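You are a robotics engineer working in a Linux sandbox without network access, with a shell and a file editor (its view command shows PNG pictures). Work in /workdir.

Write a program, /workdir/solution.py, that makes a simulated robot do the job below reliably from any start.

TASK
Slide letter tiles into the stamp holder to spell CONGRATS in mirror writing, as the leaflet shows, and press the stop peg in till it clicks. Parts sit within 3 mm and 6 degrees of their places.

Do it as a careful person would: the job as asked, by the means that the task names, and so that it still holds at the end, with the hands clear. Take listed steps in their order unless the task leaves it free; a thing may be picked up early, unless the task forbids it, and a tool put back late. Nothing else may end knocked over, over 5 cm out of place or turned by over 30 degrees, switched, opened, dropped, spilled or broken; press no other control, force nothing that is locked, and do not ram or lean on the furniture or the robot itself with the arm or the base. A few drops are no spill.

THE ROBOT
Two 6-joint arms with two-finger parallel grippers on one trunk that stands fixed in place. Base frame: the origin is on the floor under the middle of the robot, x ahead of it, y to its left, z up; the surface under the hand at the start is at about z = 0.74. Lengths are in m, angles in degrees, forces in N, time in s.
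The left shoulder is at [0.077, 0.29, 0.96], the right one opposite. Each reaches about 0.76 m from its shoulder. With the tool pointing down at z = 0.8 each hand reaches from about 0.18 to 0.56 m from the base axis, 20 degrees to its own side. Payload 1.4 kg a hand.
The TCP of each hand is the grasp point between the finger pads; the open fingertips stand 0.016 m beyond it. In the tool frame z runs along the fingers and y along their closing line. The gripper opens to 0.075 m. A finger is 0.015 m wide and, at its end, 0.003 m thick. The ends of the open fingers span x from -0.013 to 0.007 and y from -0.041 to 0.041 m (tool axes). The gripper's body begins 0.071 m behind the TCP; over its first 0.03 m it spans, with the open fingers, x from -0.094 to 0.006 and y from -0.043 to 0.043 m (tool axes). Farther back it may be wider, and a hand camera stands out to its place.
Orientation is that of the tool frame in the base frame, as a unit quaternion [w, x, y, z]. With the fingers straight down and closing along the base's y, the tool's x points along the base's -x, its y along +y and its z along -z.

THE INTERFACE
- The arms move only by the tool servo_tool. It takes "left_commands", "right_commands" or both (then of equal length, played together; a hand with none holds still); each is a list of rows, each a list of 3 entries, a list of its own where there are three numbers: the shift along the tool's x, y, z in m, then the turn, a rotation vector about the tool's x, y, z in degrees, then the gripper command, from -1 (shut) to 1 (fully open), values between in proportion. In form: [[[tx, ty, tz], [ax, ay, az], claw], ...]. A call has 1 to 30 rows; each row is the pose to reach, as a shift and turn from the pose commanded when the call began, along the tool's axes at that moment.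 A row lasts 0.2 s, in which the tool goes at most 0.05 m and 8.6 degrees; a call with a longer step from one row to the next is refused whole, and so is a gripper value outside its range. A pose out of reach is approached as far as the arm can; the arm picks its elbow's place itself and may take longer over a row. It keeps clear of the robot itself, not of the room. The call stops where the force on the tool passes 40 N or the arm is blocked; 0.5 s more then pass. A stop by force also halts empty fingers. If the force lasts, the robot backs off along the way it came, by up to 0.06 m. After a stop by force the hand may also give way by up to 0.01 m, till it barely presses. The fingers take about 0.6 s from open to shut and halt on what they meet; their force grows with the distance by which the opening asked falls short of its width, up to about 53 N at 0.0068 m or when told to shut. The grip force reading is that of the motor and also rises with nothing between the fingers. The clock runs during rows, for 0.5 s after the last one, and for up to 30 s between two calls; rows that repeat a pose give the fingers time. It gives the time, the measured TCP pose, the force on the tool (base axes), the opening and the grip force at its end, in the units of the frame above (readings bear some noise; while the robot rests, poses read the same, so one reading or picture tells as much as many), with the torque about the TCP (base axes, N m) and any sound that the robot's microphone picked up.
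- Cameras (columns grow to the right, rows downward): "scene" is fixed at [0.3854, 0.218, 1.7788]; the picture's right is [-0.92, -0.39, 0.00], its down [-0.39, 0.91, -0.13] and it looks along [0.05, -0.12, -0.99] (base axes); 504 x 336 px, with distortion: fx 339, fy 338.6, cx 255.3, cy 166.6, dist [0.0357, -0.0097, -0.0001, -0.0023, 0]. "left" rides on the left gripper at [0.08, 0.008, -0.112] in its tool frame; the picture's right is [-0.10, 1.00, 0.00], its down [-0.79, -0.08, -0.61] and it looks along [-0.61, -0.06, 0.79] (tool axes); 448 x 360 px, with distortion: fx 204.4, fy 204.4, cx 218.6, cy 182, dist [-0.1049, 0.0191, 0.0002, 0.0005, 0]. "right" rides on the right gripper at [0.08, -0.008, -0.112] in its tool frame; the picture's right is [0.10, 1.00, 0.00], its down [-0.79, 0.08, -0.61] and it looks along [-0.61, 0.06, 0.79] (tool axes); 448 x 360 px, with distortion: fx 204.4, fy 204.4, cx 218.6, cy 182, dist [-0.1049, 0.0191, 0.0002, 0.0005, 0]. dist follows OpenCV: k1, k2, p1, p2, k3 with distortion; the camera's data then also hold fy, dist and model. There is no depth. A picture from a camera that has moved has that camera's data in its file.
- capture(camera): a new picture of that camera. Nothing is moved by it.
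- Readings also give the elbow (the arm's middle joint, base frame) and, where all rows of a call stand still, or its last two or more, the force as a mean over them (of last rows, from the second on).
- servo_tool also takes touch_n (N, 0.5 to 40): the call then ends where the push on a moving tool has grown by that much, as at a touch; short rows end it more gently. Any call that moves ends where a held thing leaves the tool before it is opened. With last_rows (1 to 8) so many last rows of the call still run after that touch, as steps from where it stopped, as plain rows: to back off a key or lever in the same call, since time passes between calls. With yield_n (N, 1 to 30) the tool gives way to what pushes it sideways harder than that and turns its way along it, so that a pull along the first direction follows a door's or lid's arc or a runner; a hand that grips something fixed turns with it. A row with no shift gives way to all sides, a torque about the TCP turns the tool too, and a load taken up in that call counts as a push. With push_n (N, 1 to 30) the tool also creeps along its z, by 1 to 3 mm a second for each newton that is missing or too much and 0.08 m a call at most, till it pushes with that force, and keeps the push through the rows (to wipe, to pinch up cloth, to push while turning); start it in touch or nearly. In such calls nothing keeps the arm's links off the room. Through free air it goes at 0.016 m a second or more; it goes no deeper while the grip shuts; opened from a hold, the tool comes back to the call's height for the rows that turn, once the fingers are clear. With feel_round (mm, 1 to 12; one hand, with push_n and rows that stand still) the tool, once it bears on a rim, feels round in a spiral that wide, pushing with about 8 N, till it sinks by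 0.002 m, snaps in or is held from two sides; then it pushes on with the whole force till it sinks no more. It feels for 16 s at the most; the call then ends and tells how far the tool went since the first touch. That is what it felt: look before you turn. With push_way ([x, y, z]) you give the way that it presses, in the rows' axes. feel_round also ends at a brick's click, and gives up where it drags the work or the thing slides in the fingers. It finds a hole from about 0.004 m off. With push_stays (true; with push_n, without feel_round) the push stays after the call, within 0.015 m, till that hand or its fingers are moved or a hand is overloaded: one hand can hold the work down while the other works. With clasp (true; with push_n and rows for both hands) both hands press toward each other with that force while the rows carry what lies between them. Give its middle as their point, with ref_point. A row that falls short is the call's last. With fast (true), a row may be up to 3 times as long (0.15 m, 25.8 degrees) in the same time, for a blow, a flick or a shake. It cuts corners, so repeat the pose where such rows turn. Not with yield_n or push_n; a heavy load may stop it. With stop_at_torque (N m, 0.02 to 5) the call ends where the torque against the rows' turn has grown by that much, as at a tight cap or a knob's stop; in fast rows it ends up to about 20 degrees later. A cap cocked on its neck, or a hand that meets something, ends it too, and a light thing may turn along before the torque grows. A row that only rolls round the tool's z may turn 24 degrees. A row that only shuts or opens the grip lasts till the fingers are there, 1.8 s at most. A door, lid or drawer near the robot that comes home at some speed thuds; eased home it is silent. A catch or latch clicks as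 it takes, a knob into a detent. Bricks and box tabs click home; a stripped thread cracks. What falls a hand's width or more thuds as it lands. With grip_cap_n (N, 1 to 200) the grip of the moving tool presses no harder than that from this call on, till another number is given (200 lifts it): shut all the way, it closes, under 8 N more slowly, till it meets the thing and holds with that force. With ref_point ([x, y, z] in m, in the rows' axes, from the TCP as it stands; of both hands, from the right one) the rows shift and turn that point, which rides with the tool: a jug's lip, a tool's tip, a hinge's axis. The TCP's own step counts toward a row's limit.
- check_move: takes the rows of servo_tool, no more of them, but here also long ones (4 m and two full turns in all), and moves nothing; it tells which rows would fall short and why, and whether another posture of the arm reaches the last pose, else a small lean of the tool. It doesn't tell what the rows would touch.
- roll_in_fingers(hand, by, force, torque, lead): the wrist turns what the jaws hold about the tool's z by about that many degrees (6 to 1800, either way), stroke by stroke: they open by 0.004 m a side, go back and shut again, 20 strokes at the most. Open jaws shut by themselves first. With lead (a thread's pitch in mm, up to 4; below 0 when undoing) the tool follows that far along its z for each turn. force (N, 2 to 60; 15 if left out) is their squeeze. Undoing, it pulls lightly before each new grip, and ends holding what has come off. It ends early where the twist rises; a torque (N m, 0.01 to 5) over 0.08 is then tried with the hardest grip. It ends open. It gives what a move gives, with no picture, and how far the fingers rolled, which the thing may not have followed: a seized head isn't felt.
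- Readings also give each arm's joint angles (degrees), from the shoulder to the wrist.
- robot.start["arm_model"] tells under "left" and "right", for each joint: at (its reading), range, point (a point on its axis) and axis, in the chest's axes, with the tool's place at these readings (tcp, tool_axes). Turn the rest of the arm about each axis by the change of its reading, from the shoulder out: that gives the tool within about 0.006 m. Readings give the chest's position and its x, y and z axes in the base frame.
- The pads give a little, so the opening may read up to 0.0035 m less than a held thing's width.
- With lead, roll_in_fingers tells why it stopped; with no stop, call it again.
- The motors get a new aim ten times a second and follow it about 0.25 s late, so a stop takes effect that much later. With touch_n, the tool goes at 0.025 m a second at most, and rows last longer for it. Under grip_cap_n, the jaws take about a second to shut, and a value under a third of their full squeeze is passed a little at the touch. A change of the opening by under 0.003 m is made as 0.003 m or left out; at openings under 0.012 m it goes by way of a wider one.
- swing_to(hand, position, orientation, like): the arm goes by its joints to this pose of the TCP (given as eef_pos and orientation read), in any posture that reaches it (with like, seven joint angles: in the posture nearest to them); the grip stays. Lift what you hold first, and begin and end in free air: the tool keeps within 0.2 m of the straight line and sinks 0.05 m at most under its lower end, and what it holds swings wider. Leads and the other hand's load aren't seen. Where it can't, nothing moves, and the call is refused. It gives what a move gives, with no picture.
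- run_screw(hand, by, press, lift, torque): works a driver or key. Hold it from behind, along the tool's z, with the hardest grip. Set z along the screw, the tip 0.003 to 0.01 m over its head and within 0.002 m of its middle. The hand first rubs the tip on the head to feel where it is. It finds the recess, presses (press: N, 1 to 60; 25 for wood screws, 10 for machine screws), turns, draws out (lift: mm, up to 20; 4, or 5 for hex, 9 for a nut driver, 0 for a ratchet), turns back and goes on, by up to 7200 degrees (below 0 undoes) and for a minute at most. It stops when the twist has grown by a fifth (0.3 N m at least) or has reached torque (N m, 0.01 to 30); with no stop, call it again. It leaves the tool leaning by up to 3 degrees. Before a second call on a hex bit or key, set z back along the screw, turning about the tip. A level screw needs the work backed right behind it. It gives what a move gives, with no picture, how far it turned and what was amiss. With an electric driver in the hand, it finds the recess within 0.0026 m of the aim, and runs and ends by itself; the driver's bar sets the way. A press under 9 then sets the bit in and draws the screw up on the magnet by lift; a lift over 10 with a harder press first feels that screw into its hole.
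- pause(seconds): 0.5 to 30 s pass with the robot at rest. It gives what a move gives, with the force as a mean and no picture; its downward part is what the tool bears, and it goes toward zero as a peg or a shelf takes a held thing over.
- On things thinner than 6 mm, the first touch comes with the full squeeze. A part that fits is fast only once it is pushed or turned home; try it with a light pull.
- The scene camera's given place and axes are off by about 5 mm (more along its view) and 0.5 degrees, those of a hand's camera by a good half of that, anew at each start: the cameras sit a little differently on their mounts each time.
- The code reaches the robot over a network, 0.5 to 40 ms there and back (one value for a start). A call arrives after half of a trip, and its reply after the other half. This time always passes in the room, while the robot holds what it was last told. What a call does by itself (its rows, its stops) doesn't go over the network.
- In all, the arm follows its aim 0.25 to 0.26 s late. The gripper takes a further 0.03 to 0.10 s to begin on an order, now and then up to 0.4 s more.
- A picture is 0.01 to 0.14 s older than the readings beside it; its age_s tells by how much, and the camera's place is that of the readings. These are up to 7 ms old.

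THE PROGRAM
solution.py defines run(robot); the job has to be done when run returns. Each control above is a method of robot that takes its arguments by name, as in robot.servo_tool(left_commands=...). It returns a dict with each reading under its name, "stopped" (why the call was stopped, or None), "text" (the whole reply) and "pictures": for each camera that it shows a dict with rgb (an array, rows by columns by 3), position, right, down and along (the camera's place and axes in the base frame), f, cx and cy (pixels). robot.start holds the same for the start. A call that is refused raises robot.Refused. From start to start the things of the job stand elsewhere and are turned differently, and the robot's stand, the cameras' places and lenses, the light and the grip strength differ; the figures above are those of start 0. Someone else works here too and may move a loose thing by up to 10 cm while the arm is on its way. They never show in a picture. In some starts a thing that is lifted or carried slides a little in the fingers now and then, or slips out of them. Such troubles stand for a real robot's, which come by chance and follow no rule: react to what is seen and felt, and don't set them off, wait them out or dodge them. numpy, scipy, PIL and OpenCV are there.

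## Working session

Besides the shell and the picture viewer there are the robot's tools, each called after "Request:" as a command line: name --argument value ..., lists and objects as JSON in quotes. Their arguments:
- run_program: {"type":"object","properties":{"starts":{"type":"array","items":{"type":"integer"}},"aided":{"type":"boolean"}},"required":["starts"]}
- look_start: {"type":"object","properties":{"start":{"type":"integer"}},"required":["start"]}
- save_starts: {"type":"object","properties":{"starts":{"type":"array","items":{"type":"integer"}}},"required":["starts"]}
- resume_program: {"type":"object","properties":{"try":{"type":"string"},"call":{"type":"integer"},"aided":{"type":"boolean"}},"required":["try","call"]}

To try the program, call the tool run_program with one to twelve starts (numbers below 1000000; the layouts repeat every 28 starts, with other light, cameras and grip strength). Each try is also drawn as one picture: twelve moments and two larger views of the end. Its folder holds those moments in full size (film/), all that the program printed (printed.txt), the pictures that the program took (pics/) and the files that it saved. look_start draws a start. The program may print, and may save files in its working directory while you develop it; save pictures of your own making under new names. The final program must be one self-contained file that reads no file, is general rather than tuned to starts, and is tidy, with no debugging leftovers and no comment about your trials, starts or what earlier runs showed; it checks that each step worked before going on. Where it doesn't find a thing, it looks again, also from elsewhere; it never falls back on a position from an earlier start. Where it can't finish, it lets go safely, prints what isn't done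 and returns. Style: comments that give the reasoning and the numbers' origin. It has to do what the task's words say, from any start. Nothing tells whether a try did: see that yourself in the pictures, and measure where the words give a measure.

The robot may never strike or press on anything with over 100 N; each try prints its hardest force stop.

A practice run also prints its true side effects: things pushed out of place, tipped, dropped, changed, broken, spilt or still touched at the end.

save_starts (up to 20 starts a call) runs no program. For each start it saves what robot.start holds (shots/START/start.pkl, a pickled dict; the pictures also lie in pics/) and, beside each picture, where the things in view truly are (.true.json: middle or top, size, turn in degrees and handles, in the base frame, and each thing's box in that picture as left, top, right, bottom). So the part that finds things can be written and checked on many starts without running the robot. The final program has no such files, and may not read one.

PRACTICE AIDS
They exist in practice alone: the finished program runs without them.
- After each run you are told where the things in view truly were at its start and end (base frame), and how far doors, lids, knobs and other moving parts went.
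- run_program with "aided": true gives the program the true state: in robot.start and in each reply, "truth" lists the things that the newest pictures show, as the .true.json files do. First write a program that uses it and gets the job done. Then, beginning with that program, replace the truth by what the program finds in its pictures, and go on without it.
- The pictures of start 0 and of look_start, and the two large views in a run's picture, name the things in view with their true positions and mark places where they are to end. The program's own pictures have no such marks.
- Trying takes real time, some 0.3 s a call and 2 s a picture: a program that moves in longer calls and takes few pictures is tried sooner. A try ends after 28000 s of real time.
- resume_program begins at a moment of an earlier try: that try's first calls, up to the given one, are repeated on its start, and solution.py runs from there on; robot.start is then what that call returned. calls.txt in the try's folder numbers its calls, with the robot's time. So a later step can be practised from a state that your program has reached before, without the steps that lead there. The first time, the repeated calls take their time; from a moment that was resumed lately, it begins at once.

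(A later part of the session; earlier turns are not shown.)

```bash
cd /workdir; mkdir -p dev; cat > dev/ov.py <<'E'
import pickle,json,cv2,numpy as np,sys
ims=[]
for s in range(32):
    d=pickle.load(open(f'shots/{s}/start.pkl','rb'))
    p=d['pictures']['scene']
    T={}
    for c in ('scene','left','right'):
        for t in json.load(open(f'shots/{s}/pics/000_{c}.true.json'))['things']: T[t['name']]=t
    print(s,list(d['pictures']),p['rgb'].shape,p['position'],p['along'],p['f'],d['pictures']['left']['rgb'].shape,d['pictures']['left']['f'],d.get('head pan, tilt'),d['chest position'],d['left_eef_pos'],d['right_eef_pos'])
    print('    ',' | '.join(f"{n.replace('letter ','').replace(' tile','')} {t['centre'][0]:.2f},{t['centre'][1]:.2f},{t['centre'][2]:.3f} {t.get('yaw')}" for n,t in sorted(T.items()) if 'tile' in n or 'stamp' in n or 'peg' in n))
    print('     other:',[n for n in T if not('tile' in n or 'stamp' in n or 'peg' in n)])
    im=cv2.resize(p['rgb'][...,::-1],(504,336)); cv2.putText(im,str(s),(5,25),0,0.9,(0,255,255),2)
    ims.append(im)
for k in range(0,32,16):
    cv2.imwrite(f'dev/ov{k}.png',np.vstack([np.hstack(ims[k+i*4:k+i*4+4]) for i in range(4)]))
E
python3 dev/ov.py
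```

```text
0 ['scene', 'right', 'left'] (336, 504, 3) [0.3854 0.218  1.7788] [ 0.0527 -0.1234 -0.991 ] 339.0 (360, 448, 3) 204.4 None [0.0001, -0.0, 0.9598] [0.3073, 0.1248, 0.9632] [0.2659, -0.4588, 1.009]
     a 0.44,-0.08,0.752 -20.0 | c 0.55,-0.09,0.752 -36.0 | e 0.55,0.08,0.752 -144.0 | g 0.47,-0.03,0.752 163.0 | n 0.30,-0.16,0.752 180.0 | o 0.69,0.06,0.752 55.0 | r 0.57,0.22,0.752 -128.0 | s 0.62,0.03,0.752 -102.0 | t 0.50,-0.10,0.752 -137.0 | y 0.37,-0.20,0.752 -119.0 | peg block 0.28,-0.23,0.747 -95.0 | stamp holder 0.43,0.09,0.751 32.0 | teal stop peg 0.28,-0.23,0.761 175.0
     other: ['red velvet bar', 'pink box inner wall', 'pink box left front ear']
1 ['scene', 'right', 'left'] (336, 504, 3) [ 0.0156 -0.0173  1.4824] [ 0.4282 -0.12   -0.8957] 247.6 (360, 448, 3) 204.4 [-15.7, 63.6] [0.0, -0.0001, 0.9598] [0.3194, 0.0969, 0.9587] [0.3008, -0.1417, 0.9582]
     a 0.34,0.06,0.752 118.0 | c 0.41,0.06,0.752 165.0 | e 0.52,0.04,0.752 -144.0 | g 0.53,0.13,0.752 11.0 | n 0.46,-0.11,0.752 -164.0 | o 0.21,-0.14,0.752 65.0 | r 0.60,0.03,0.752 -130.0 | s 0.55,-0.04,0.752 -119.0 | t 0.29,0.02,0.752 179.0 | y 0.33,-0.24,0.752 -119.0 | peg block 0.23,-0.26,0.747 -123.0 | stamp holder 0.38,-0.08,0.751 -137.0 | stamp leaflet 0.55,-0.33,0.873 -127.0 | teal stop peg 0.23,-0.26,0.761 147.0
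     other: []
2 ['scene', 'right', 'left'] (336, 504, 3) [ 0.1335 -0.1427  1.8234] [ 0.2326  0.1418 -0.9622] 341.8 (360, 448, 3) 204.4 None [-0.0001, -0.0001, 0.9598] [0.3271, 0.2234, 0.9629] [0.2952, -0.4055, 0.9595]
     a 0.47,-0.02,0.752 -159.0 | c 0.56,0.15,0.752 -18.0 | e 0.39,0.24,0.752 -99.0 | g 0.53,-0.14,0.752 72.0 | n 0.51,0.18,0.752 -102.0 | o 0.44,0.32,0.752 -158.0 | r 0.36,0.13,0.752 -178.0 | s 0.46,0.25,0.752 -76.0 | t 0.28,-0.11,0.752 -109.0 | stamp holder 0.28,0.12,0.751 -76.0 | teal stop peg 0.32,-0.17,0.761 -172.0
     other: ['lemon bar', 'brownie', 'red velvet bar', 'blondie', 'pink box inner wall']
3 ['scene', 'right', 'left'] (336, 504, 3) [ 0.2869 -0.0564  1.7695] [ 0.1866 -0.056  -0.9808] 343.0 (360, 448, 3) 204.4 None [0.0001, -0.0001, 0.9602] [0.3187, 0.0922, 0.9643] [0.3373, -0.2024, 0.9631]
     a 0.54,0.01,0.752 24.0 | c 0.46,0.07,0.752 -22.0 | e 0.62,0.01,0.752 -144.0 | g 0.31,-0.31,0.752 -59.0 | n 0.52,-0.18,0.752 -173.0 | o 0.58,-0.21,0.752 -53.0 | r 0.42,-0.03,0.752 -123.0 | s 0.69,-0.15,0.752 -156.0 | t 0.37,-0.08,0.752 -6.0 | y 0.44,-0.28,0.752 -119.0 | peg block 0.34,-0.23,0.747 -117.0 | stamp holder 0.47,-0.13,0.751 51.0 | stamp leaflet 0.75,-0.32,0.873 -136.0 | teal stop peg 0.34,-0.23,0.761 153.0
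     other: ['red velvet bar', 'blondie']
4 ['scene', 'right', 'left'] (336, 504, 3) [0.3619 0.305  1.7635] [ 0.1411 -0.2608 -0.955 ] 368.3 (360, 448, 3) 204.4 None [0.0, -0.0, 0.9601] [0.258, 0.4655, 0.9572] [0.2568, -0.0892, 0.9975]
     a 0.62,-0.01,0.752 113.0 | c 0.38,0.04,0.752 -69.0 | g 0.63,0.19,0.752 26.0 | n 0.43,-0.10,0.752 -170.0 | o 0.56,0.19,0.752 45.0 | r 0.52,0.14,0.752 -43.0 | s 0.69,0.06,0.752 -125.0 | t 0.58,-0.10,0.752 7.0 | y 0.47,-0.17,0.752 -119.0 | peg block 0.33,-0.02,0.747 -116.0 | stamp holder 0.51,0.04,0.751 -139.0 | teal stop peg 0.33,-0.02,0.761 154.0
     other: ['lemon bar', 'red velvet bar', 'blondie']
5 ['scene', 'right', 'left'] (336, 504, 3) [0.1669 0.2777 2.0889] [ 0.2187 -0.2209 -0.9505] 447.7 (360, 448, 3) 204.4 None [-0.0001, 0.0, 0.96] [0.3182, 0.0948, 0.964] [0.3502, -0.1813, 0.9632]
     a 0.40,-0.05,0.752 9.0 | c 0.37,-0.11,0.752 65.0 | e 0.62,0.08,0.752 -144.0 | g 0.34,-0.16,0.752 20.0 | n 0.58,-0.11,0.752 -173.0 | o 0.61,-0.03,0.752 -88.0 | r 0.29,-0.04,0.752 159.0 | s 0.67,0.04,0.752 -162.0 | t 0.49,-0.08,0.752 -121.0 | y 0.44,-0.20,0.752 -119.0 | peg block 0.25,-0.17,0.747 -145.0 | stamp holder 0.53,0.10,0.751 -132.0 | teal stop peg 0.25,-0.17,0.761 125.0
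     other: ['lemon bar', 'red velvet bar', 'blondie']
6 ['scene', 'right', 'left'] (336, 504, 3) [0.315  0.1968 1.795 ] [ 0.1262 -0.1078 -0.9861] 332.1 (360, 448, 3) 204.4 None [-0.0001, -0.0001, 0.9601] [0.3137, 0.2415, 1.001] [0.2629, -0.0619, 0.9637]
     a 0.23,-0.12,0.752 121.0 | c 0.59,0.20,0.752 -117.0 | e 0.62,0.15,0.752 -144.0 | g 0.51,-0.16,0.752 33.0 | n 0.33,0.01,0.752 -115.0 | o 0.42,0.17,0.752 -13.0 | r 0.61,0.05,0.752 6.0 | s 0.69,0.14,0.752 -130.0 | t 0.48,0.19,0.752 -40.0 | y 0.44,-0.13,0.752 -119.0 | peg block 0.31,-0.11,0.747 -131.0 | stamp holder 0.53,0.02,0.751 135.0 | teal stop peg 0.31,-0.11,0.761 139.0
     other: ['lemon bar', 'red velvet bar', 'blondie']
7 ['scene', 'right', 'left'] (336, 504, 3) [0.0418 0.1072 2.0848] [ 0.2839 -0.0573 -0.9571] 447.7 (360, 448, 3) 204.4 None [0.0001, -0.0002, 0.9599] [0.3205, 0.098, 0.9638] [0.2469, -0.1112, 1.0183]
     a 0.53,-0.01,0.752 -72.0 | c 0.28,-0.05,0.752 -84.0 | e 0.52,0.04,0.752 -144.0 | g 0.40,0.11,0.752 -82.0 | n 0.38,-0.11,0.752 -140.0 | o 0.39,-0.21,0.752 130.0 | r 0.23,-0.03,0.752 124.0 | s 0.46,-0.04,0.752 -97.0 | t 0.27,-0.12,0.752 -110.0 | y 0.33,-0.24,0.752 -119.0 | peg block 0.28,-0.28,0.747 -125.0 | stamp holder 0.63,0.10,0.751 -31.0 | teal stop peg 0.28,-0.28,0.761 145.0
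     other: []
8 ['scene', 'right', 'left'] (336, 504, 3) [0.2195 0.0919 1.7721] [ 0.141  -0.0866 -0.9862] 387.2 (360, 448, 3) 204.4 None [-0.0, 0.0, 0.96] [0.2808, 0.4305, 0.9612] [0.3339, -0.2087, 0.9902]
     a 0.41,-0.11,0.752 58.0 | c 0.61,0.14,0.752 45.0 | e 0.55,0.08,0.752 -144.0 | g 0.18,-0.24,0.752 -37.0 | n 0.25,-0.29,0.752 56.0 | o 0.61,0.01,0.752 -119.0 | r 0.49,-0.14,0.752 -55.0 | s 0.57,-0.06,0.752 -135.0 | t 0.34,-0.12,0.752 137.0 | y 0.37,-0.20,0.752 -119.0 | peg block 0.24,-0.09,0.747 -153.0 | stamp holder 0.43,0.02,0.751 159.0 | stamp leaflet 0.61,-0.23,0.873 -133.0 | teal stop peg 0.24,-0.09,0.761 117.0
     other: ['red velvet bar']
9 ['scene', 'right', 'left'] (336, 504, 3) [0.2212 0.235  2.0592] [ 0.2017 -0.2467 -0.9479] 447.7 (360, 448, 3) 204.4 None [-0.0, -0.0001, 0.96] [0.3143, 0.1214, 0.9579] [0.3535, -0.1734, 0.9586]
     a 0.62,-0.05,0.752 -20.0 | c 0.55,-0.13,0.752 -139.0 | e 0.55,0.08,0.752 -144.0 | g 0.46,0.16,0.752 -164.0 | n 0.66,0.03,0.752 167.0 | o 0.35,0.04,0.752 -176.0 | r 0.39,0.08,0.752 64.0 | s 0.58,-0.00,0.752 -122.0 | t 0.31,-0.01,0.752 112.0 | y 0.37,-0.20,0.752 -119.0 | peg block 0.26,-0.18,0.747 -154.0 | stamp holder 0.44,-0.02,0.751 -139.0 | stamp leaflet 0.67,-0.25,0.873 -136.0 | teal stop peg 0.26,-0.18,0.761 116.0
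     other: ['red velvet bar']
10 ['scene', 'right', 'left'] (336, 504, 3) [0.2977 0.3675 2.0161] [ 0.1528 -0.3234 -0.9339] 447.7 (360, 448, 3) 204.4 None [-0.0001, 0.0002, 0.9601] [0.3179, 0.1102, 0.9634] [0.2954, -0.1551, 0.9905]
     a 0.34,-0.20,0.752 -155.0 | c 0.55,-0.18,0.752 -102.0 | e 0.59,0.04,0.752 -144.0 | g 0.50,0.08,0.752 -179.0 | n 0.53,-0.23,0.752 -79.0 | o 0.26,-0.11,0.752 146.0 | r 0.70,0.10,0.752 -4.0 | s 0.65,-0.04,0.752 -110.0 | t 0.45,0.04,0.752 -128.0 | y 0.40,-0.24,0.752 -119.0 | peg block 0.25,-0.24,0.747 -143.0 | stamp holder 0.40,-0.09,0.751 -33.0 | stamp leaflet 0.67,-0.30,0.873 -132.0 | teal stop peg 0.25,-0.24,0.761 127.0
     other: ['red velvet bar']
11 ['scene', 'right', 'left'] (336, 504, 3) [0.4648 0.2448 1.7518] [ 0.0773 -0.1545 -0.985 ] 305.5 (360, 448, 3) 204.4 None [-0.0001, -0.0002, 0.9599] [0.3074, 0.1244, 0.9636] [0.3088, -0.1225, 0.9629]
     a 0.35,-0.05,0.752 102.0 | c 0.43,0.18,0.752 132.0 | e 0.62,0.15,0.752 -144.0 | g 0.56,0.02,0.752 103.0 | n 0.49,-0.10,0.752 -140.0 | o 0.53,-0.05,0.752 -86.0 | r 0.51,0.19,0.752 120.0 | s 0.71,0.06,0.752 -139.0 | t 0.34,-0.17,0.752 14.0 | y 0.44,-0.13,0.752 -119.0 | peg block 0.26,-0.08,0.747 -128.0 | stamp holder 0.47,0.06,0.751 44.0 | teal stop peg 0.26,-0.08,0.761 142.0
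     other: ['lemon bar', 'red velvet bar', 'blondie']
12 ['scene', 'right', 'left'] (336, 504, 3) [0.2432 0.089  1.719 ] [ 0.1538 -0.2027 -0.9671] 415.3 (360, 448, 3) 204.4 None [-0.0001, 0.0, 0.9599] [0.2615, 0.0682, 1.0163] [0.2844, -0.1736, 0.9915]
     a 0.21,-0.08,0.752 8.0 | c 0.45,0.18,0.752 38.0 | e 0.52,0.04,0.752 -144.0 | g 0.49,-0.08,0.752 104.0 | n 0.44,-0.14,0.752 -129.0 | o 0.52,-0.20,0.752 51.0 | r 0.47,-0.23,0.752 68.0 | s 0.57,-0.01,0.752 -150.0 | t 0.37,-0.08,0.752 179.0 | y 0.33,-0.24,0.752 -119.0 | peg block 0.19,-0.20,0.747 -101.0 | stamp holder 0.33,0.01,0.751 -148.0 | stamp leaflet 0.64,-0.30,0.873 -132.0 | teal stop peg 0.19,-0.20,0.761 169.0
     other: []
13 ['scene', 'right', 'left'] (336, 504, 3) [0.2427 0.0188 1.7035] [ 0.2225 -0.0307 -0.9744] 380.7 (360, 448, 3) 204.4 None [0.0001, -0.0, 0.9601] [0.303, 0.1348, 0.9638] [0.2828, -0.1774, 1.0073]
     a 0.51,0.06,0.752 -139.0 | c 0.45,0.11,0.752 -148.0 | e 0.59,0.04,0.752 -144.0 | g 0.55,-0.00,0.752 63.0 | n 0.49,-0.22,0.752 142.0 | o 0.45,-0.04,0.752 -145.0 | r 0.65,0.18,0.752 117.0 | s 0.62,0.08,0.752 -124.0 | t 0.56,-0.13,0.752 151.0 | y 0.40,-0.24,0.752 -119.0 | peg block 0.26,-0.22,0.747 -135.0 | stamp holder 0.40,-0.09,0.751 -48.0 | teal stop peg 0.26,-0.22,0.761 135.0
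     other: ['red velvet bar']
14 ['scene', 'right', 'left'] (336, 504, 3) [0.1736 0.2236 2.1209] [ 0.1622 -0.1988 -0.9665] 447.7 (360, 448, 3) 204.4 None [0.0001, -0.0002, 0.96] [0.2752, 0.4391, 0.9566] [0.2948, -0.1544, 0.9964]
     a 0.21,-0.08,0.752 49.0 | c 0.42,-0.13,0.752 -172.0 | e 0.55,0.08,0.752 -144.0 | g 0.59,-0.06,0.752 -59.0 | n 0.53,-0.03,0.752 -20.0 | o 0.28,-0.27,0.752 76.0 | r 0.48,-0.01,0.752 -89.0 | s 0.64,0.02,0.752 -132.0 | t 0.50,-0.13,0.752 -159.0 | y 0.37,-0.20,0.752 -119.0 | peg block 0.24,-0.17,0.747 -118.0 | stamp holder 0.39,0.01,0.751 -125.0 | stamp leaflet 0.59,-0.33,0.873 -140.0 | teal stop peg 0.24,-0.17,0.761 152.0
     other: ['red velvet bar']
15 ['scene', 'right', 'left'] (336, 504, 3) [0.4577 0.3486 1.7449] [-0.0696 -0.3762 -0.9239] 447.7 (360, 448, 3) 204.4 None [-0.0002, -0.0001, 0.96] [0.2688, 0.4519, 1.0] [0.3014, -0.1379, 0.9835]
     a 0.48,0.14,0.752 165.0 | c 0.44,-0.22,0.752 131.0 | g 0.55,0.20,0.752 98.0 | n 0.59,-0.08,0.752 -133.0 | o 0.68,0.09,0.752 -60.0 | r 0.31,0.04,0.752 48.0 | s 0.63,-0.02,0.752 -91.0 | t 0.37,0.11,0.752 95.0 | y 0.44,-0.13,0.752 -119.0 | peg block 0.28,-0.09,0.747 -111.0 | stamp holder 0.47,0.01,0.751 -140.0 | stamp leaflet 0.69,-0.25,0.873 -133.0 | teal stop peg 0.28,-0.09,0.761 159.0
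     other: ['lemon bar', 'red velvet bar', 'blondie']
16 ['scene', 'right', 'left'] (336, 504, 3) [0.5472 0.2119 1.7445] [-0.0654 -0.2097 -0.9756] 376.7 (360, 448, 3) 204.4 None [-0.0, 0.0001, 0.96] [0.322, 0.2326, 0.9581] [0.2649, -0.0616, 1.0021]
     a 0.54,-0.12,0.752 36.0 | c 0.31,-0.05,0.752 102.0 | e 0.66,0.11,0.752 -144.0 | g 0.70,0.21,0.752 110.0 | n 0.52,0.15,0.752 0.0 | o 0.57,-0.08,0.752 166.0 | r 0.49,0.09,0.752 -5.0 | s 0.74,0.11,0.752 -151.0 | t 0.45,0.12,0.752 148.0 | y 0.47,-0.17,0.752 -119.0 | peg block 0.37,-0.10,0.747 -161.0 | stamp holder 0.52,0.01,0.751 -127.0 | teal stop peg 0.37,-0.10,0.761 109.0
     other: ['lemon bar', 'red velvet bar', 'blondie']
17 ['scene', 'right', 'left'] (336, 504, 3) [0.4403 0.0762 1.7371] [ 0.0052 -0.2043 -0.9789] 426.4 (360, 448, 3) 204.4 None [0.0001, 0.0001, 0.9602] [0.2644, 0.0601, 0.9611] [0.3162, -0.236, 1.0006]
     a 0.30,-0.10,0.752 91.0 | c 0.41,-0.01,0.752 170.0 | e 0.62,0.01,0.752 -144.0 | g 0.49,-0.16,0.752 77.0 | n 0.66,-0.04,0.752 31.0 | o 0.41,-0.32,0.752 -118.0 | r 0.56,-0.10,0.752 -32.0 | s 0.59,0.05,0.752 -151.0 | t 0.28,-0.24,0.752 137.0 | y 0.44,-0.28,0.752 -119.0 | peg block 0.34,-0.21,0.747 -116.0 | stamp holder 0.46,-0.09,0.751 -136.0 | teal stop peg 0.34,-0.21,0.761 154.0
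     other: ['lemon bar', 'red velvet bar', 'blondie']
18 ['scene', 'right', 'left'] (336, 504, 3) [0.422  0.2739 1.7508] [ 0.0572 -0.2632 -0.963 ] 423.3 (360, 448, 3) 204.4 None [0.0001, 0.0001, 0.9601] [0.3047, 0.138, 0.9629] [0.3184, -0.0991, 0.9637]
     a 0.48,-0.08,0.752 -100.0 | c 0.71,0.13,0.752 42.0 | e 0.59,0.11,0.752 -144.0 | g 0.18,-0.20,0.752 159.0 | n 0.41,-0.06,0.752 130.0 | o 0.61,0.27,0.752 -91.0 | r 0.60,-0.05,0.752 24.0 | s 0.66,0.10,0.752 -164.0 | t 0.35,-0.11,0.752 30.0 | y 0.40,-0.17,0.752 -119.0 | peg block 0.23,-0.16,0.747 -158.0 | stamp holder 0.41,0.07,0.751 -121.0 | teal stop peg 0.23,-0.16,0.761 112.0
     other: ['red velvet bar']
19 ['scene', 'right', 'left'] (336, 504, 3) [0.3531 0.035  1.7093] [ 0.1053 -0.117  -0.9875] 329.0 (360, 448, 3) 204.4 None [0.0001, -0.0, 0.96] [0.2605, 0.0857, 1.0196] [0.3271, -0.2205, 0.9581]
     a 0.28,-0.05,0.752 -56.0 | c 0.41,0.08,0.752 140.0 | e 0.59,0.04,0.752 -144.0 | g 0.29,-0.35,0.752 -75.0 | n 0.61,-0.14,0.752 88.0 | o 0.45,-0.29,0.752 -35.0 | r 0.46,0.02,0.752 32.0 | s 0.62,-0.06,0.752 -145.0 | t 0.38,-0.34,0.752 10.0 | y 0.40,-0.24,0.752 -119.0 | peg block 0.24,-0.18,0.747 -164.0 | stamp holder 0.48,-0.07,0.751 -133.0 | stamp leaflet 0.63,-0.35,0.873 -140.0 | teal stop peg 0.24,-0.18,0.761 106.0
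     other: ['red velvet bar', 'blondie']
20 ['scene', 'right', 'left'] (336, 504, 3) [0.2969 0.3568 1.7693] [ 0.1647 -0.2767 -0.9467] 391.2 (360, 448, 3) 204.4 None [0.0002, 0.0002, 0.96] [0.3136, 0.534, 0.9586] [0.3168, -0.105, 0.9584]
     a 0.40,0.12,0.752 -7.0 | c 0.44,-0.03,0.752 -89.0 | g 0.61,0.24,0.752 -21.0 | n 0.40,-0.10,0.752 10.0 | o 0.55,0.28,0.752 150.0 | r 0.56,-0.08,0.752 -65.0 | s 0.70,0.05,0.752 -137.0 | t 0.47,0.16,0.752 86.0 | y 0.47,-0.10,0.752 -119.0 | peg block 0.30,-0.03,0.747 -107.0 | stamp holder 0.53,0.10,0.751 -145.0 | stamp leaflet 0.72,-0.21,0.873 -152.0 | teal stop peg 0.30,-0.03,0.761 163.0
     other: ['lemon bar', 'red velvet bar', 'blondie']
21 ['scene', 'right', 'left'] (336, 504, 3) [ 0.1266 -0.0385  1.7961] [ 0.3059 -0.0423 -0.9511] 370.4 (360, 448, 3) 204.4 None [0.0001, -0.0, 0.96] [0.301, 0.1434, 0.9867] [0.2743, -0.4396, 0.9595]
     a 0.29,-0.06,0.752 -142.0 | c 0.66,0.16,0.752 -45.0 | g 0.54,0.03,0.752 148.0 | n 0.30,-0.20,0.752 -151.0 | o 0.46,-0.08,0.752 -78.0 | r 0.73,0.13,0.752 18.0 | s 0.62,-0.05,0.752 -123.0 | t 0.45,0.00,0.752 37.0 | y 0.40,-0.17,0.752 -119.0 | peg block 0.37,-0.10,0.747 -118.0 | stamp holder 0.39,0.10,0.751 -146.0 | teal stop peg 0.37,-0.10,0.761 152.0
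     other: ['red velvet bar', 'blondie', 'pink box inner wall', 'pink box wall top']
22 ['scene', 'right', 'left'] (336, 504, 3) [-0.3596 -0.1981  1.2663] [ 0.8424  0.3005 -0.4473] 447.7 (360, 448, 3) 204.4 None [0.0, -0.0001, 0.96] [0.3029, 0.1402, 1.0167] [0.2654, -0.065, 0.9628]
     a 0.25,-0.30,0.752 177.0 | c 0.29,-0.09,0.752 -86.0 | e 0.55,0.08,0.752 -144.0 | g 0.41,-0.04,0.752 161.0 | n 0.55,0.01,0.752 -126.0 | o 0.45,0.03,0.752 74.0 | r 0.45,-0.20,0.752 76.0 | s 0.60,-0.08,0.752 -122.0 | t 0.41,0.08,0.752 143.0 | y 0.37,-0.20,0.752 -119.0 | peg block 0.25,-0.17,0.747 -122.0 | stamp holder 0.52,0.22,0.751 46.0 | teal stop peg 0.25,-0.17,0.761 148.0
     other: []
23 ['scene', 'right', 'left'] (336, 504, 3) [ 0.2268 -0.2141  1.7025] [ 0.2845  0.3397 -0.8965] 403.5 (360, 448, 3) 204.4 None [-0.0002, -0.0001, 0.9598] [0.2785, 0.1835, 1.0045] [0.2688, -0.0541, 0.9574]
     a 0.60,0.05,0.752 172.0 | c 0.43,0.29,0.752 -150.0 | e 0.48,0.24,0.752 -99.0 | g 0.54,0.31,0.752 -144.0 | n 0.60,0.32,0.752 -50.0 | o 0.62,-0.01,0.752 157.0 | r 0.34,0.05,0.752 -25.0 | s 0.65,0.21,0.752 -102.0 | t 0.37,-0.12,0.752 -56.0 | y 0.56,-0.09,0.752 -74.0 | peg block 0.49,-0.17,0.747 -66.0 | stamp holder 0.46,0.06,0.751 -118.0 | teal stop peg 0.49,-0.17,0.761 -156.0
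     other: ['lemon bar']
24 ['scene', 'right', 'left'] (336, 504, 3) [-0.0101  0.0146  1.7449] [ 0.4964  0.0236 -0.8678] 447.7 (360, 448, 3) 204.4 None [-0.0001, 0.0001, 0.96] [0.3558, 0.2468, 0.9577] [0.2841, -0.4237, 0.9535]
     a 0.33,0.05,0.752 -8.0 | c 0.34,-0.02,0.752 137.0 | e 0.62,0.15,0.752 -144.0 | g 0.54,-0.04,0.752 88.0 | n 0.62,0.04,0.752 -161.0 | o 0.50,-0.08,0.752 -173.0 | r 0.54,0.23,0.752 74.0 | s 0.68,0.17,0.752 -124.0 | t 0.43,0.14,0.752 -178.0 | y 0.44,-0.13,0.752 -119.0 | peg block 0.41,-0.19,0.747 -117.0 | stamp holder 0.48,0.06,0.751 -145.0 | teal stop peg 0.41,-0.19,0.761 153.0
     other: ['red velvet bar', 'blondie', 'lemon bar']
25 ['scene', 'right', 'left'] (336, 504, 3) [ 0.0407 -0.1204  1.7363] [ 0.3892  0.0568 -0.9194] 427.1 (360, 448, 3) 204.4 None [0.0001, -0.0002, 0.9601] [0.3111, 0.1195, 0.9583] [0.2522, -0.474, 0.9795]
     a 0.42,-0.30,0.752 111.0 | c 0.64,-0.07,0.752 168.0 | e 0.59,0.04,0.752 -144.0 | g 0.51,-0.14,0.752 -127.0 | n 0.35,-0.04,0.752 -140.0 | o 0.57,-0.16,0.752 175.0 | r 0.53,0.10,0.752 -126.0 | s 0.67,0.03,0.752 -98.0 | t 0.28,-0.06,0.752 156.0 | y 0.40,-0.24,0.752 -119.0 | peg block 0.30,-0.14,0.747 -111.0 | stamp holder 0.47,-0.04,0.751 -131.0 | teal stop peg 0.30,-0.14,0.761 159.0
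     other: ['red velvet bar', 'blondie']
26 ['scene', 'right', 'left'] (336, 504, 3) [ 0.1752 -0.0215  1.7212] [ 0.332   0.0289 -0.9429] 434.1 (360, 448, 3) 204.4 None [-0.0001, -0.0001, 0.96] [0.2924, 0.1609, 0.9801] [0.3036, -0.1343, 0.9843]
     a 0.41,0.09,0.752 -150.0 | c 0.58,-0.03,0.752 90.0 | e 0.55,0.08,0.752 -144.0 | g 0.54,-0.11,0.752 72.0 | n 0.36,0.03,0.752 77.0 | o 0.64,0.16,0.752 -172.0 | r 0.39,0.14,0.752 143.0 | s 0.62,0.08,0.752 -116.0 | t 0.48,-0.06,0.752 51.0 | y 0.37,-0.20,0.752 -119.0 | peg block 0.25,-0.17,0.747 -158.0 | stamp holder 0.42,-0.01,0.751 -139.0 | stamp leaflet 0.69,-0.25,0.873 -139.0 | teal stop peg 0.25,-0.17,0.761 112.0
     other: []
27 ['scene', 'right', 'left'] (336, 504, 3) [0.4744 0.3213 1.6999] [-0.0095 -0.3286 -0.9444] 373.2 (360, 448, 3) 204.4 None [-0.0, -0.0002, 0.96] [0.2975, 0.1558, 0.9839] [0.2661, -0.0661, 0.9578]
     a 0.48,0.22,0.752 174.0 | c 0.60,0.06,0.752 124.0 | e 0.62,0.15,0.752 -144.0 | g 0.47,-0.01,0.752 147.0 | n 0.35,-0.19,0.752 3.0 | o 0.52,0.03,0.752 102.0 | r 0.58,0.20,0.752 -171.0 | s 0.66,0.10,0.752 -120.0 | t 0.31,0.01,0.752 180.0 | y 0.44,-0.13,0.752 -119.0 | peg block 0.38,-0.09,0.747 -144.0 | stamp holder 0.46,0.10,0.751 -136.0 | teal stop peg 0.38,-0.09,0.761 126.0
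     other: ['lemon bar', 'red velvet bar', 'blondie']
28 ['scene', 'right', 'left'] (336, 504, 3) [0.4268 0.3037 1.7128] [ 0.017  -0.2329 -0.9724] 342.5 (360, 448, 3) 204.4 None [-0.0, 0.0001, 0.96] [0.3023, 0.1409, 1.0072] [0.2538, -0.0937, 1.0014]
     a 0.44,-0.08,0.752 -20.0 | c 0.55,-0.09,0.752 -36.0 | e 0.55,0.08,0.752 -144.0 | g 0.47,-0.03,0.752 163.0 | n 0.30,-0.16,0.752 180.0 | o 0.69,0.06,0.752 55.0 | r 0.57,0.22,0.752 -128.0 | s 0.62,0.03,0.752 -102.0 | t 0.50,-0.10,0.752 -137.0 | y 0.37,-0.20,0.752 -119.0 | peg block 0.28,-0.23,0.747 -95.0 | stamp holder 0.43,0.09,0.751 32.0 | teal stop peg 0.28,-0.23,0.761 175.0
     other: ['red velvet bar']
29 ['scene', 'right', 'left'] (336, 504, 3) [ 0.0157 -0.0178  1.4825] [ 0.4295 -0.124  -0.8945] 195.3 (360, 448, 3) 204.4 [-16.1, 63.4] [-0.0, -0.0, 0.96] [0.3097, 0.1299, 0.9574] [0.2998, -0.1428, 1.0142]
     a 0.34,0.06,0.752 118.0 | c 0.41,0.06,0.752 165.0 | e 0.52,0.04,0.752 -144.0 | g 0.53,0.13,0.752 11.0 | n 0.46,-0.11,0.752 -164.0 | o 0.21,-0.14,0.752 65.0 | r 0.60,0.03,0.752 -130.0 | s 0.55,-0.04,0.752 -119.0 | t 0.29,0.02,0.752 179.0 | y 0.33,-0.24,0.752 -119.0 | peg block 0.23,-0.26,0.747 -123.0 | stamp holder 0.38,-0.08,0.751 -137.0 | stamp leaflet 0.55,-0.33,0.873 -127.0 | teal stop peg 0.23,-0.26,0.761 147.0
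     other: []
30 ['scene', 'right', 'left'] (336, 504, 3) [ 0.0961 -0.1969  1.8065] [ 0.2076  0.2942 -0.9329] 376.7 (360, 448, 3) 204.4 None [0.0001, -0.0, 0.9599] [0.2878, 0.2738, 0.9625] [0.2961, -0.4059, 0.9594]
     a 0.47,-0.02,0.752 -158.0 | c 0.56,0.15,0.752 -18.0 | e 0.39,0.24,0.752 -99.0 | g 0.53,-0.14,0.752 72.0 | n 0.51,0.18,0.752 -102.0 | o 0.44,0.32,0.752 -158.0 | r 0.36,0.13,0.752 -178.0 | s 0.46,0.25,0.752 -76.0 | t 0.28,-0.11,0.752 -109.0 | stamp holder 0.28,0.12,0.751 -76.0 | teal stop peg 0.32,-0.17,0.761 -172.0
     other: ['lemon bar', 'brownie', 'red velvet bar', 'blondie', 'pink box inner wall']
31 ['scene', 'right', 'left'] (336, 504, 3) [ 0.1179 -0.1625  1.8047] [ 0.3788  0.081  -0.9219] 447.7 (360, 448, 3) 204.4 None [0.0001, 0.0001, 0.96] [0.3152, 0.1036, 0.9642] [0.2328, -0.4947, 0.9825]
     a 0.54,0.01,0.752 24.0 | c 0.46,0.07,0.752 -22.0 | g 0.31,-0.31,0.752 -59.0 | n 0.52,-0.18,0.752 -173.0 | o 0.58,-0.21,0.752 -53.0 | r 0.42,-0.03,0.752 -123.0 | s 0.69,-0.15,0.752 -156.0 | t 0.37,-0.08,0.752 -6.0 | y 0.44,-0.28,0.752 -119.0 | peg block 0.34,-0.23,0.747 -117.0 | stamp holder 0.47,-0.13,0.751 51.0 | teal stop peg 0.34,-0.23,0.761 153.0
     other: ['red velvet bar', 'blondie', 'lemon bar', 'brownie']
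```

View /workdir/dev/ov0.png

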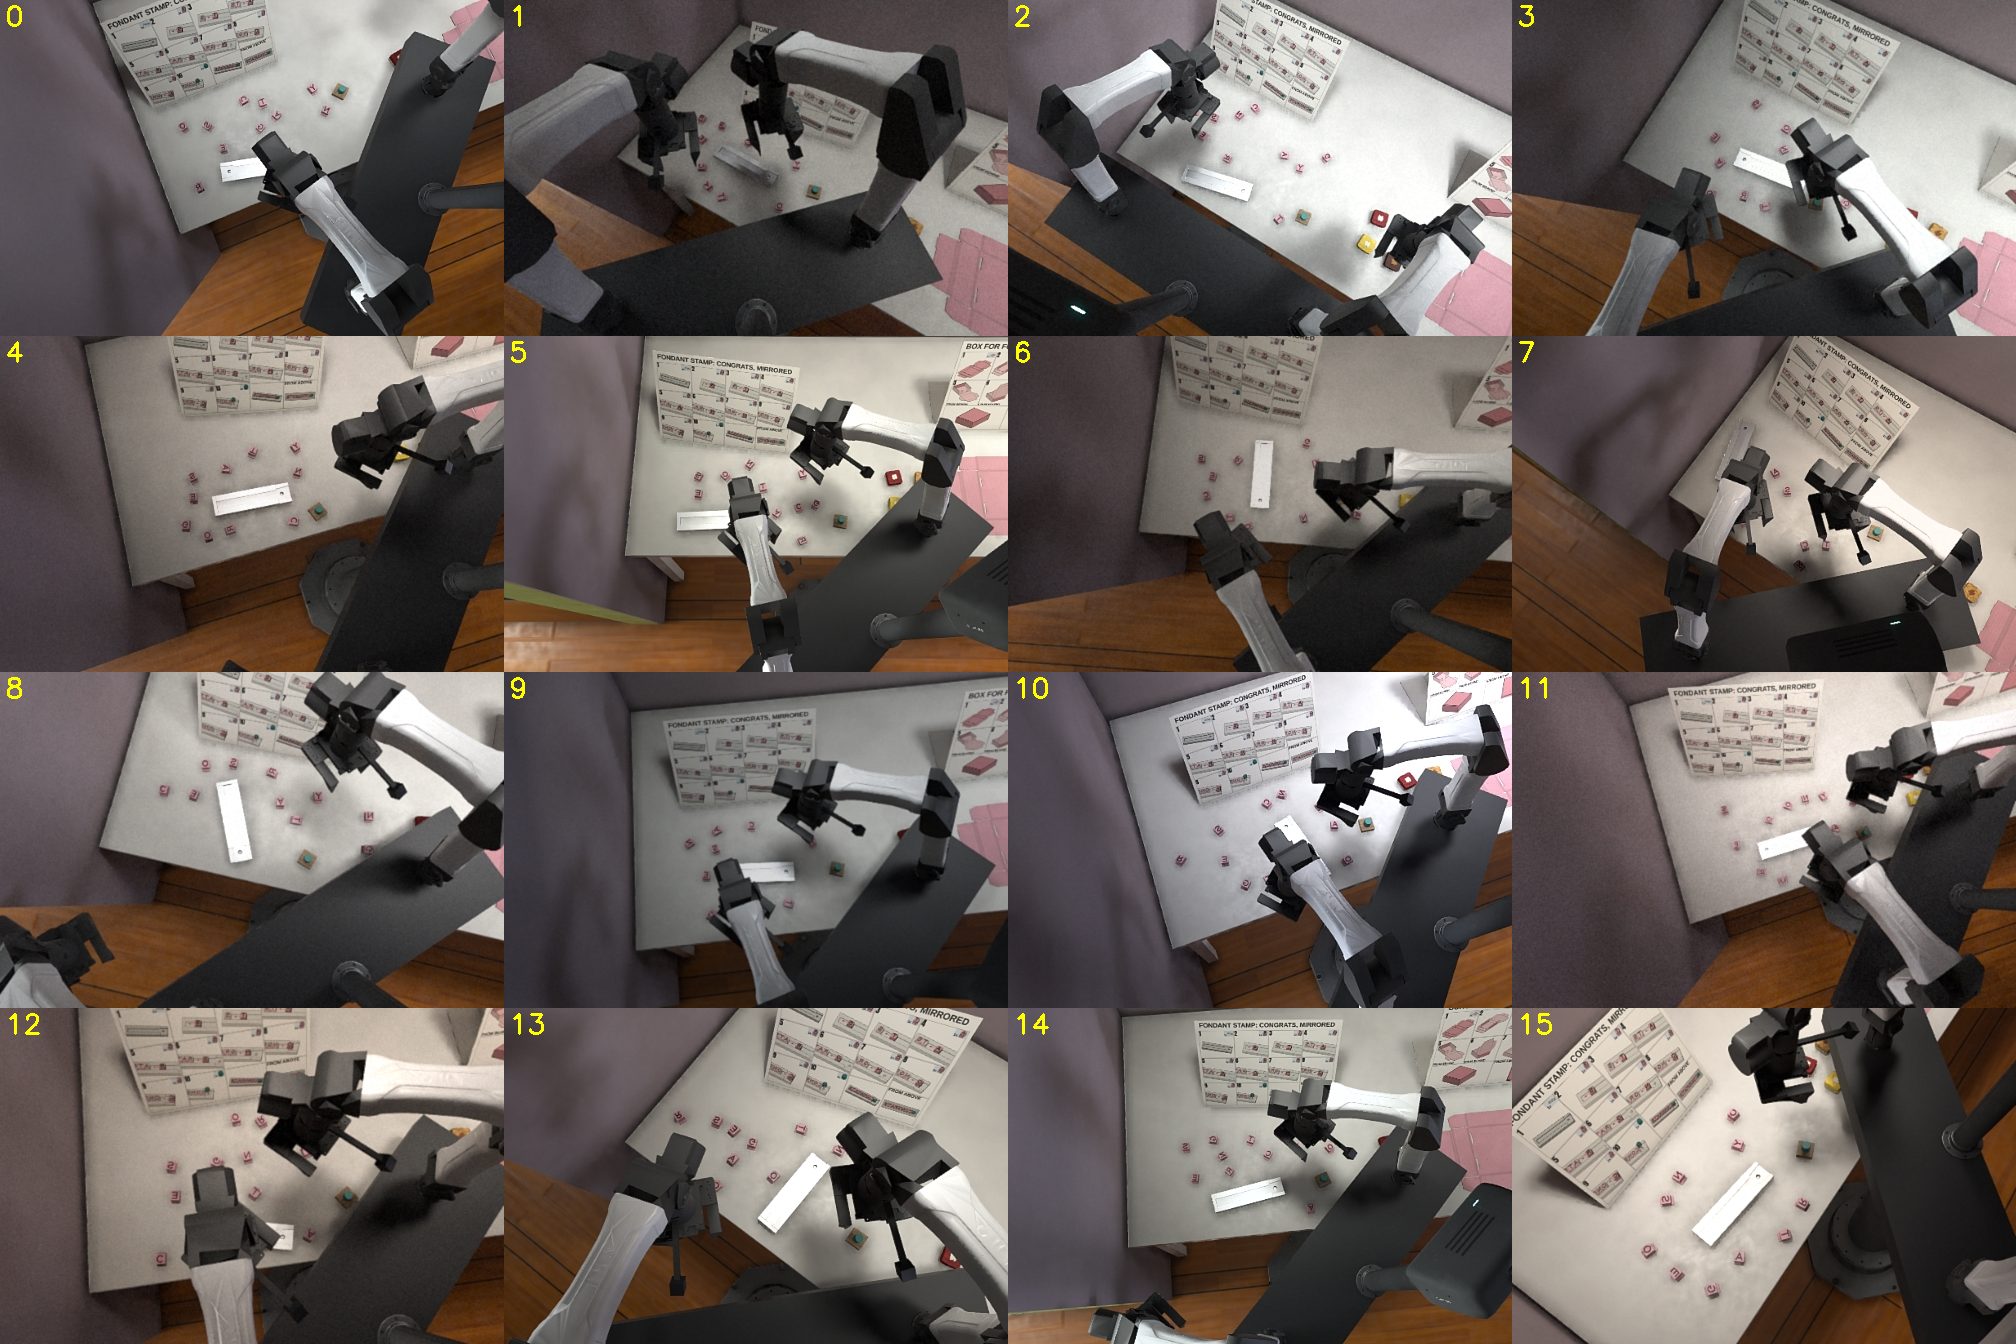

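View /workdir/dev/ov16.png

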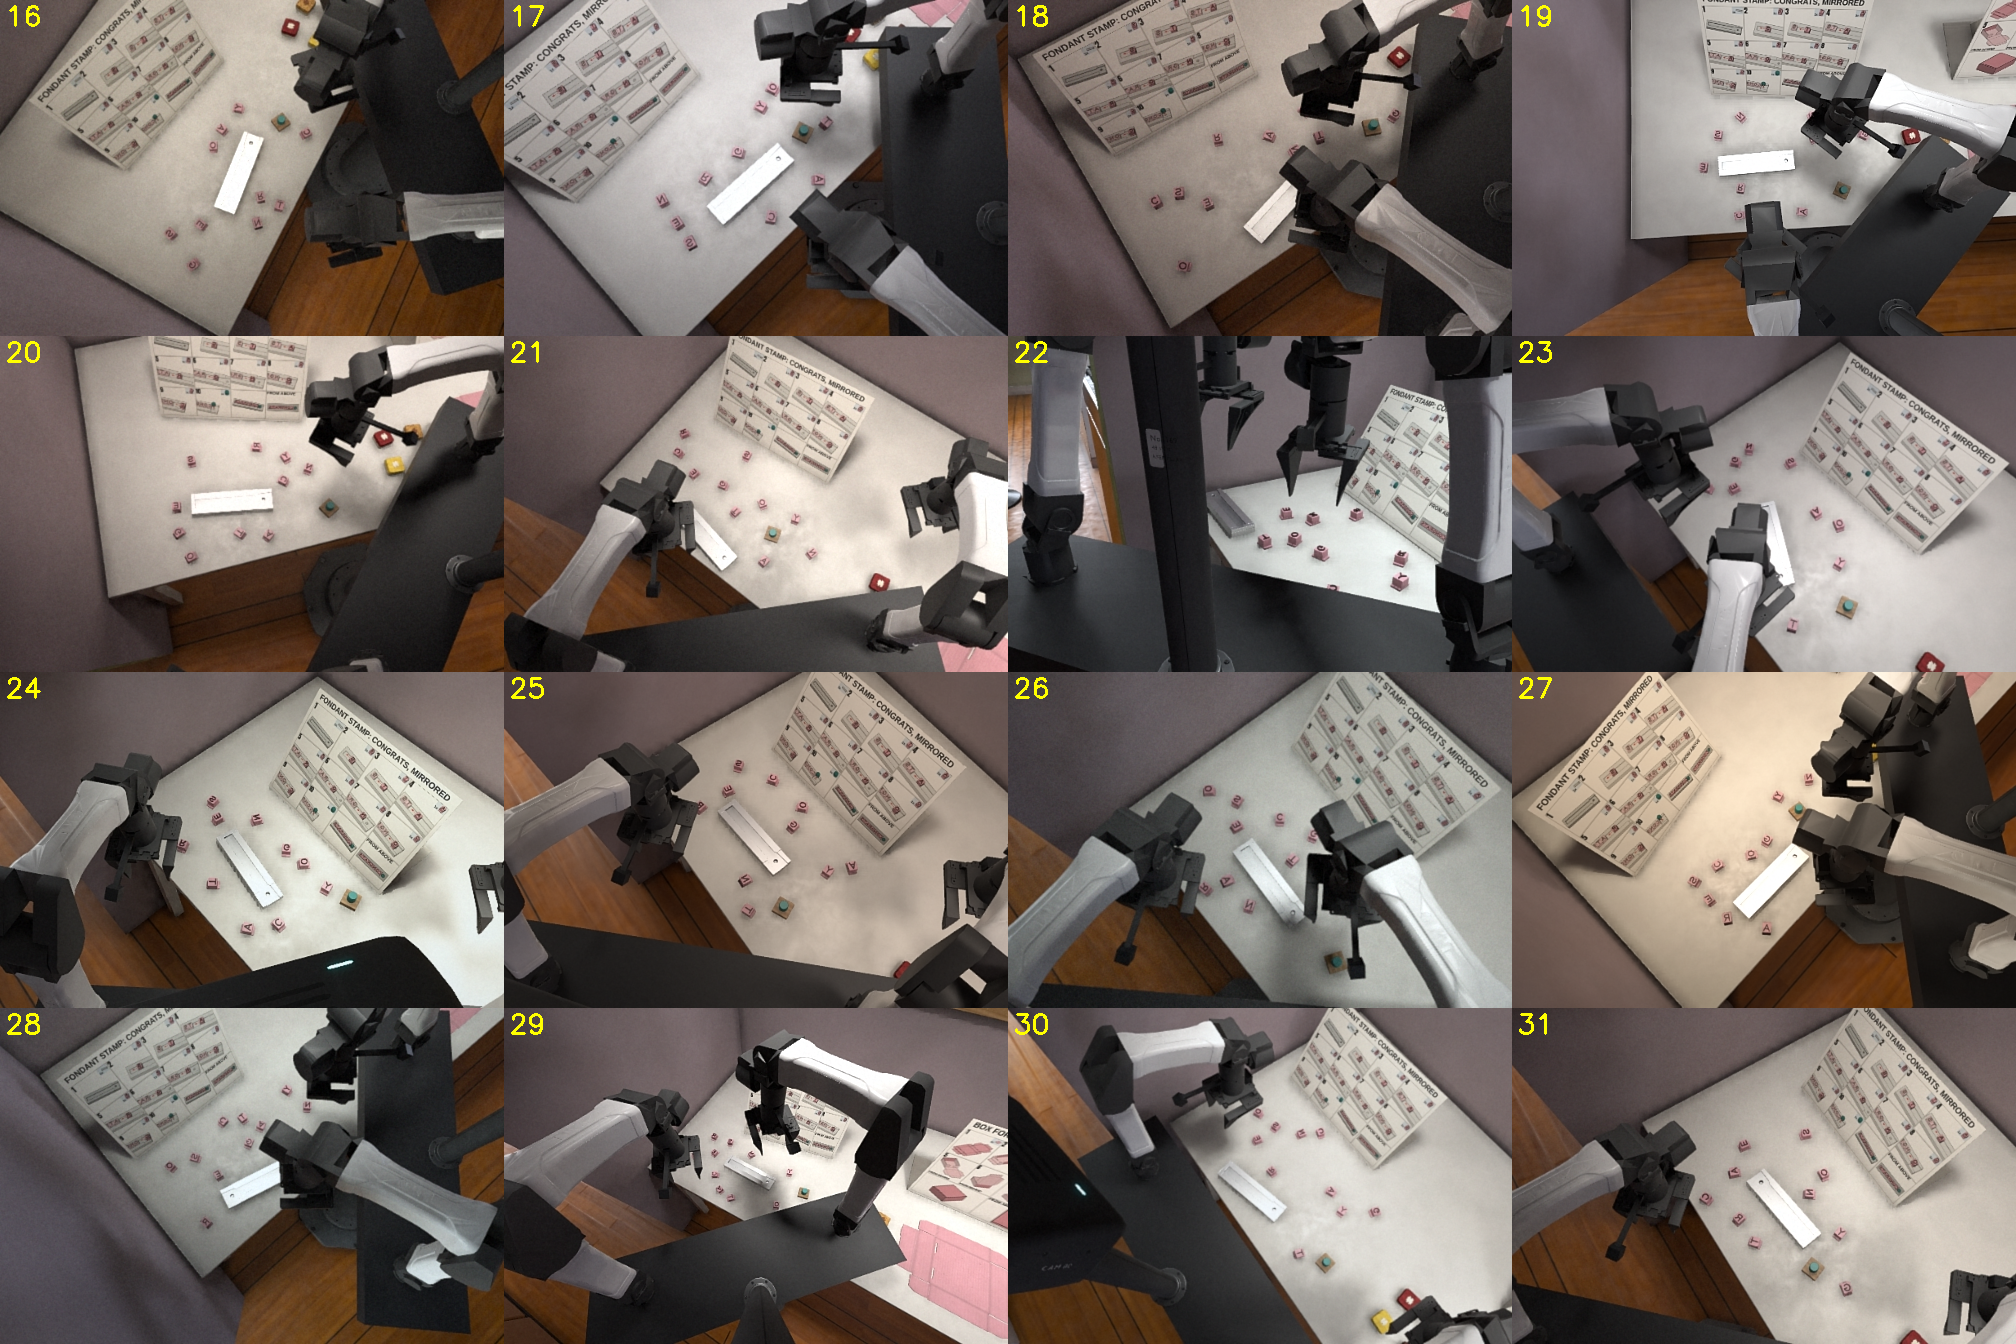

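```bash
cd /workdir; cat > solution.py <<'E'
import numpy as np, pickle, os, sys
from scipy.spatial.transform import Rotation as Ro

def qR(q): return Ro.from_quat([q[1],q[2],q[3],q[0]]).as_matrix()
CAMP={'left':np.array([0.08,0.008,-0.112]),'right':np.array([0.08,-0.008,-0.112])}
class Arm:
    def __init__(s,robot,name):
        s.r=robot; s.n=name; s.last=robot.start
        s.p=np.array(robot.start[name+'_eef_pos']); s.R=qR(robot.start[name+'_orientation']); s.g=1
    def go(s,p,R,g=None,hold=1,**kw):
        g=s.g if g is None else g
        d=s.R.T@(np.array(p)-s.p); rv=Ro.from_matrix(s.R.T@R).as_rotvec(degrees=True)
        n=int(max(np.linalg.norm(d)/0.04,np.linalg.norm(rv)/8,1)+0.999)
        rows=[[list(d*(i+1)/n),list(rv*(i+1)/n),g] for i in range(n)]
        rows+=[rows[-1]]*hold
        r=s.r.servo_tool(**{s.n+'_commands':rows},**kw)
        s.p=np.array(p,float); s.R=R; s.g=g; s.last=r
        print('cmd',np.round(p,4),'got',r[s.n+'_eef_pos'],'rot err',Ro.from_matrix(qR(r[s.n+'_orientation'])@R.T).as_rotvec(degrees=True).round(2),r['stopped'],list(r.get('pictures',{})))
        return r
def down(yaw,pitch=0):
    return Ro.from_euler('z',yaw,degrees=True).as_matrix()@Ro.from_euler('y',-pitch,degrees=True).as_matrix()@np.diag([-1.,1,-1])
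def run(robot):
    print(os.getcwd(), os.listdir('.'), dir(robot))
    print(robot.start.keys())
    log=[]
    L=Arm(robot,'left'); R=Arm(robot,'right')
    def cap(c):
        r=robot.capture(camera=c); log.append(r); return r
    r=R.go([0.40,-0.16,0.98],down(-43,20)); print(r['text']); print(r.keys())
    r=cap('right'); print(r['text']); print(r.keys())
    R.go([0.44,-0.08,0.98],down(-43,20)); cap('right')
    R.go([0.47,-0.01,0.96],down(-43,20)); cap('right')
    R.go([0.40,-0.2,0.96],down(-43,20)); cap('right')
    R.go([0.38,-0.2,0.88],down(-43,20)); cap('right')
    R.go([0.47,-0.05,0.88],down(-43,20)); cap('right')
    R.go([0.36,-0.02,0.86],down(-21,0)); cap('right')
    R.go([0.36,0.04,0.80],down(-21,0)); cap('right')
    R.go([0.36,0.04,0.80],down(50,0)); cap('right')
    R.go([0.43,0.02,0.80],down(69,0)); cap('right')
    R.go([0.50,0.0,0.80],down(69,0)); cap('right')
    R.go([0.50,0.0,0.80],down(-21,0)); cap('right')
    R.go([0.49,-0.14,0.80],down(-21,0)); cap('right')
    R.go([0.41,-0.11,0.80],down(58,0)); cap('right')
    R.go([0.41,-0.11,0.80],down(58,0),g=-1,hold=4); cap('right')
    R.go([0.24,-0.09,0.82],down(58,0),g=1); cap('right')
    cap('scene')
    pickle.dump(log,open('log.pkl','wb'))
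E
```

```text
(no output)
```

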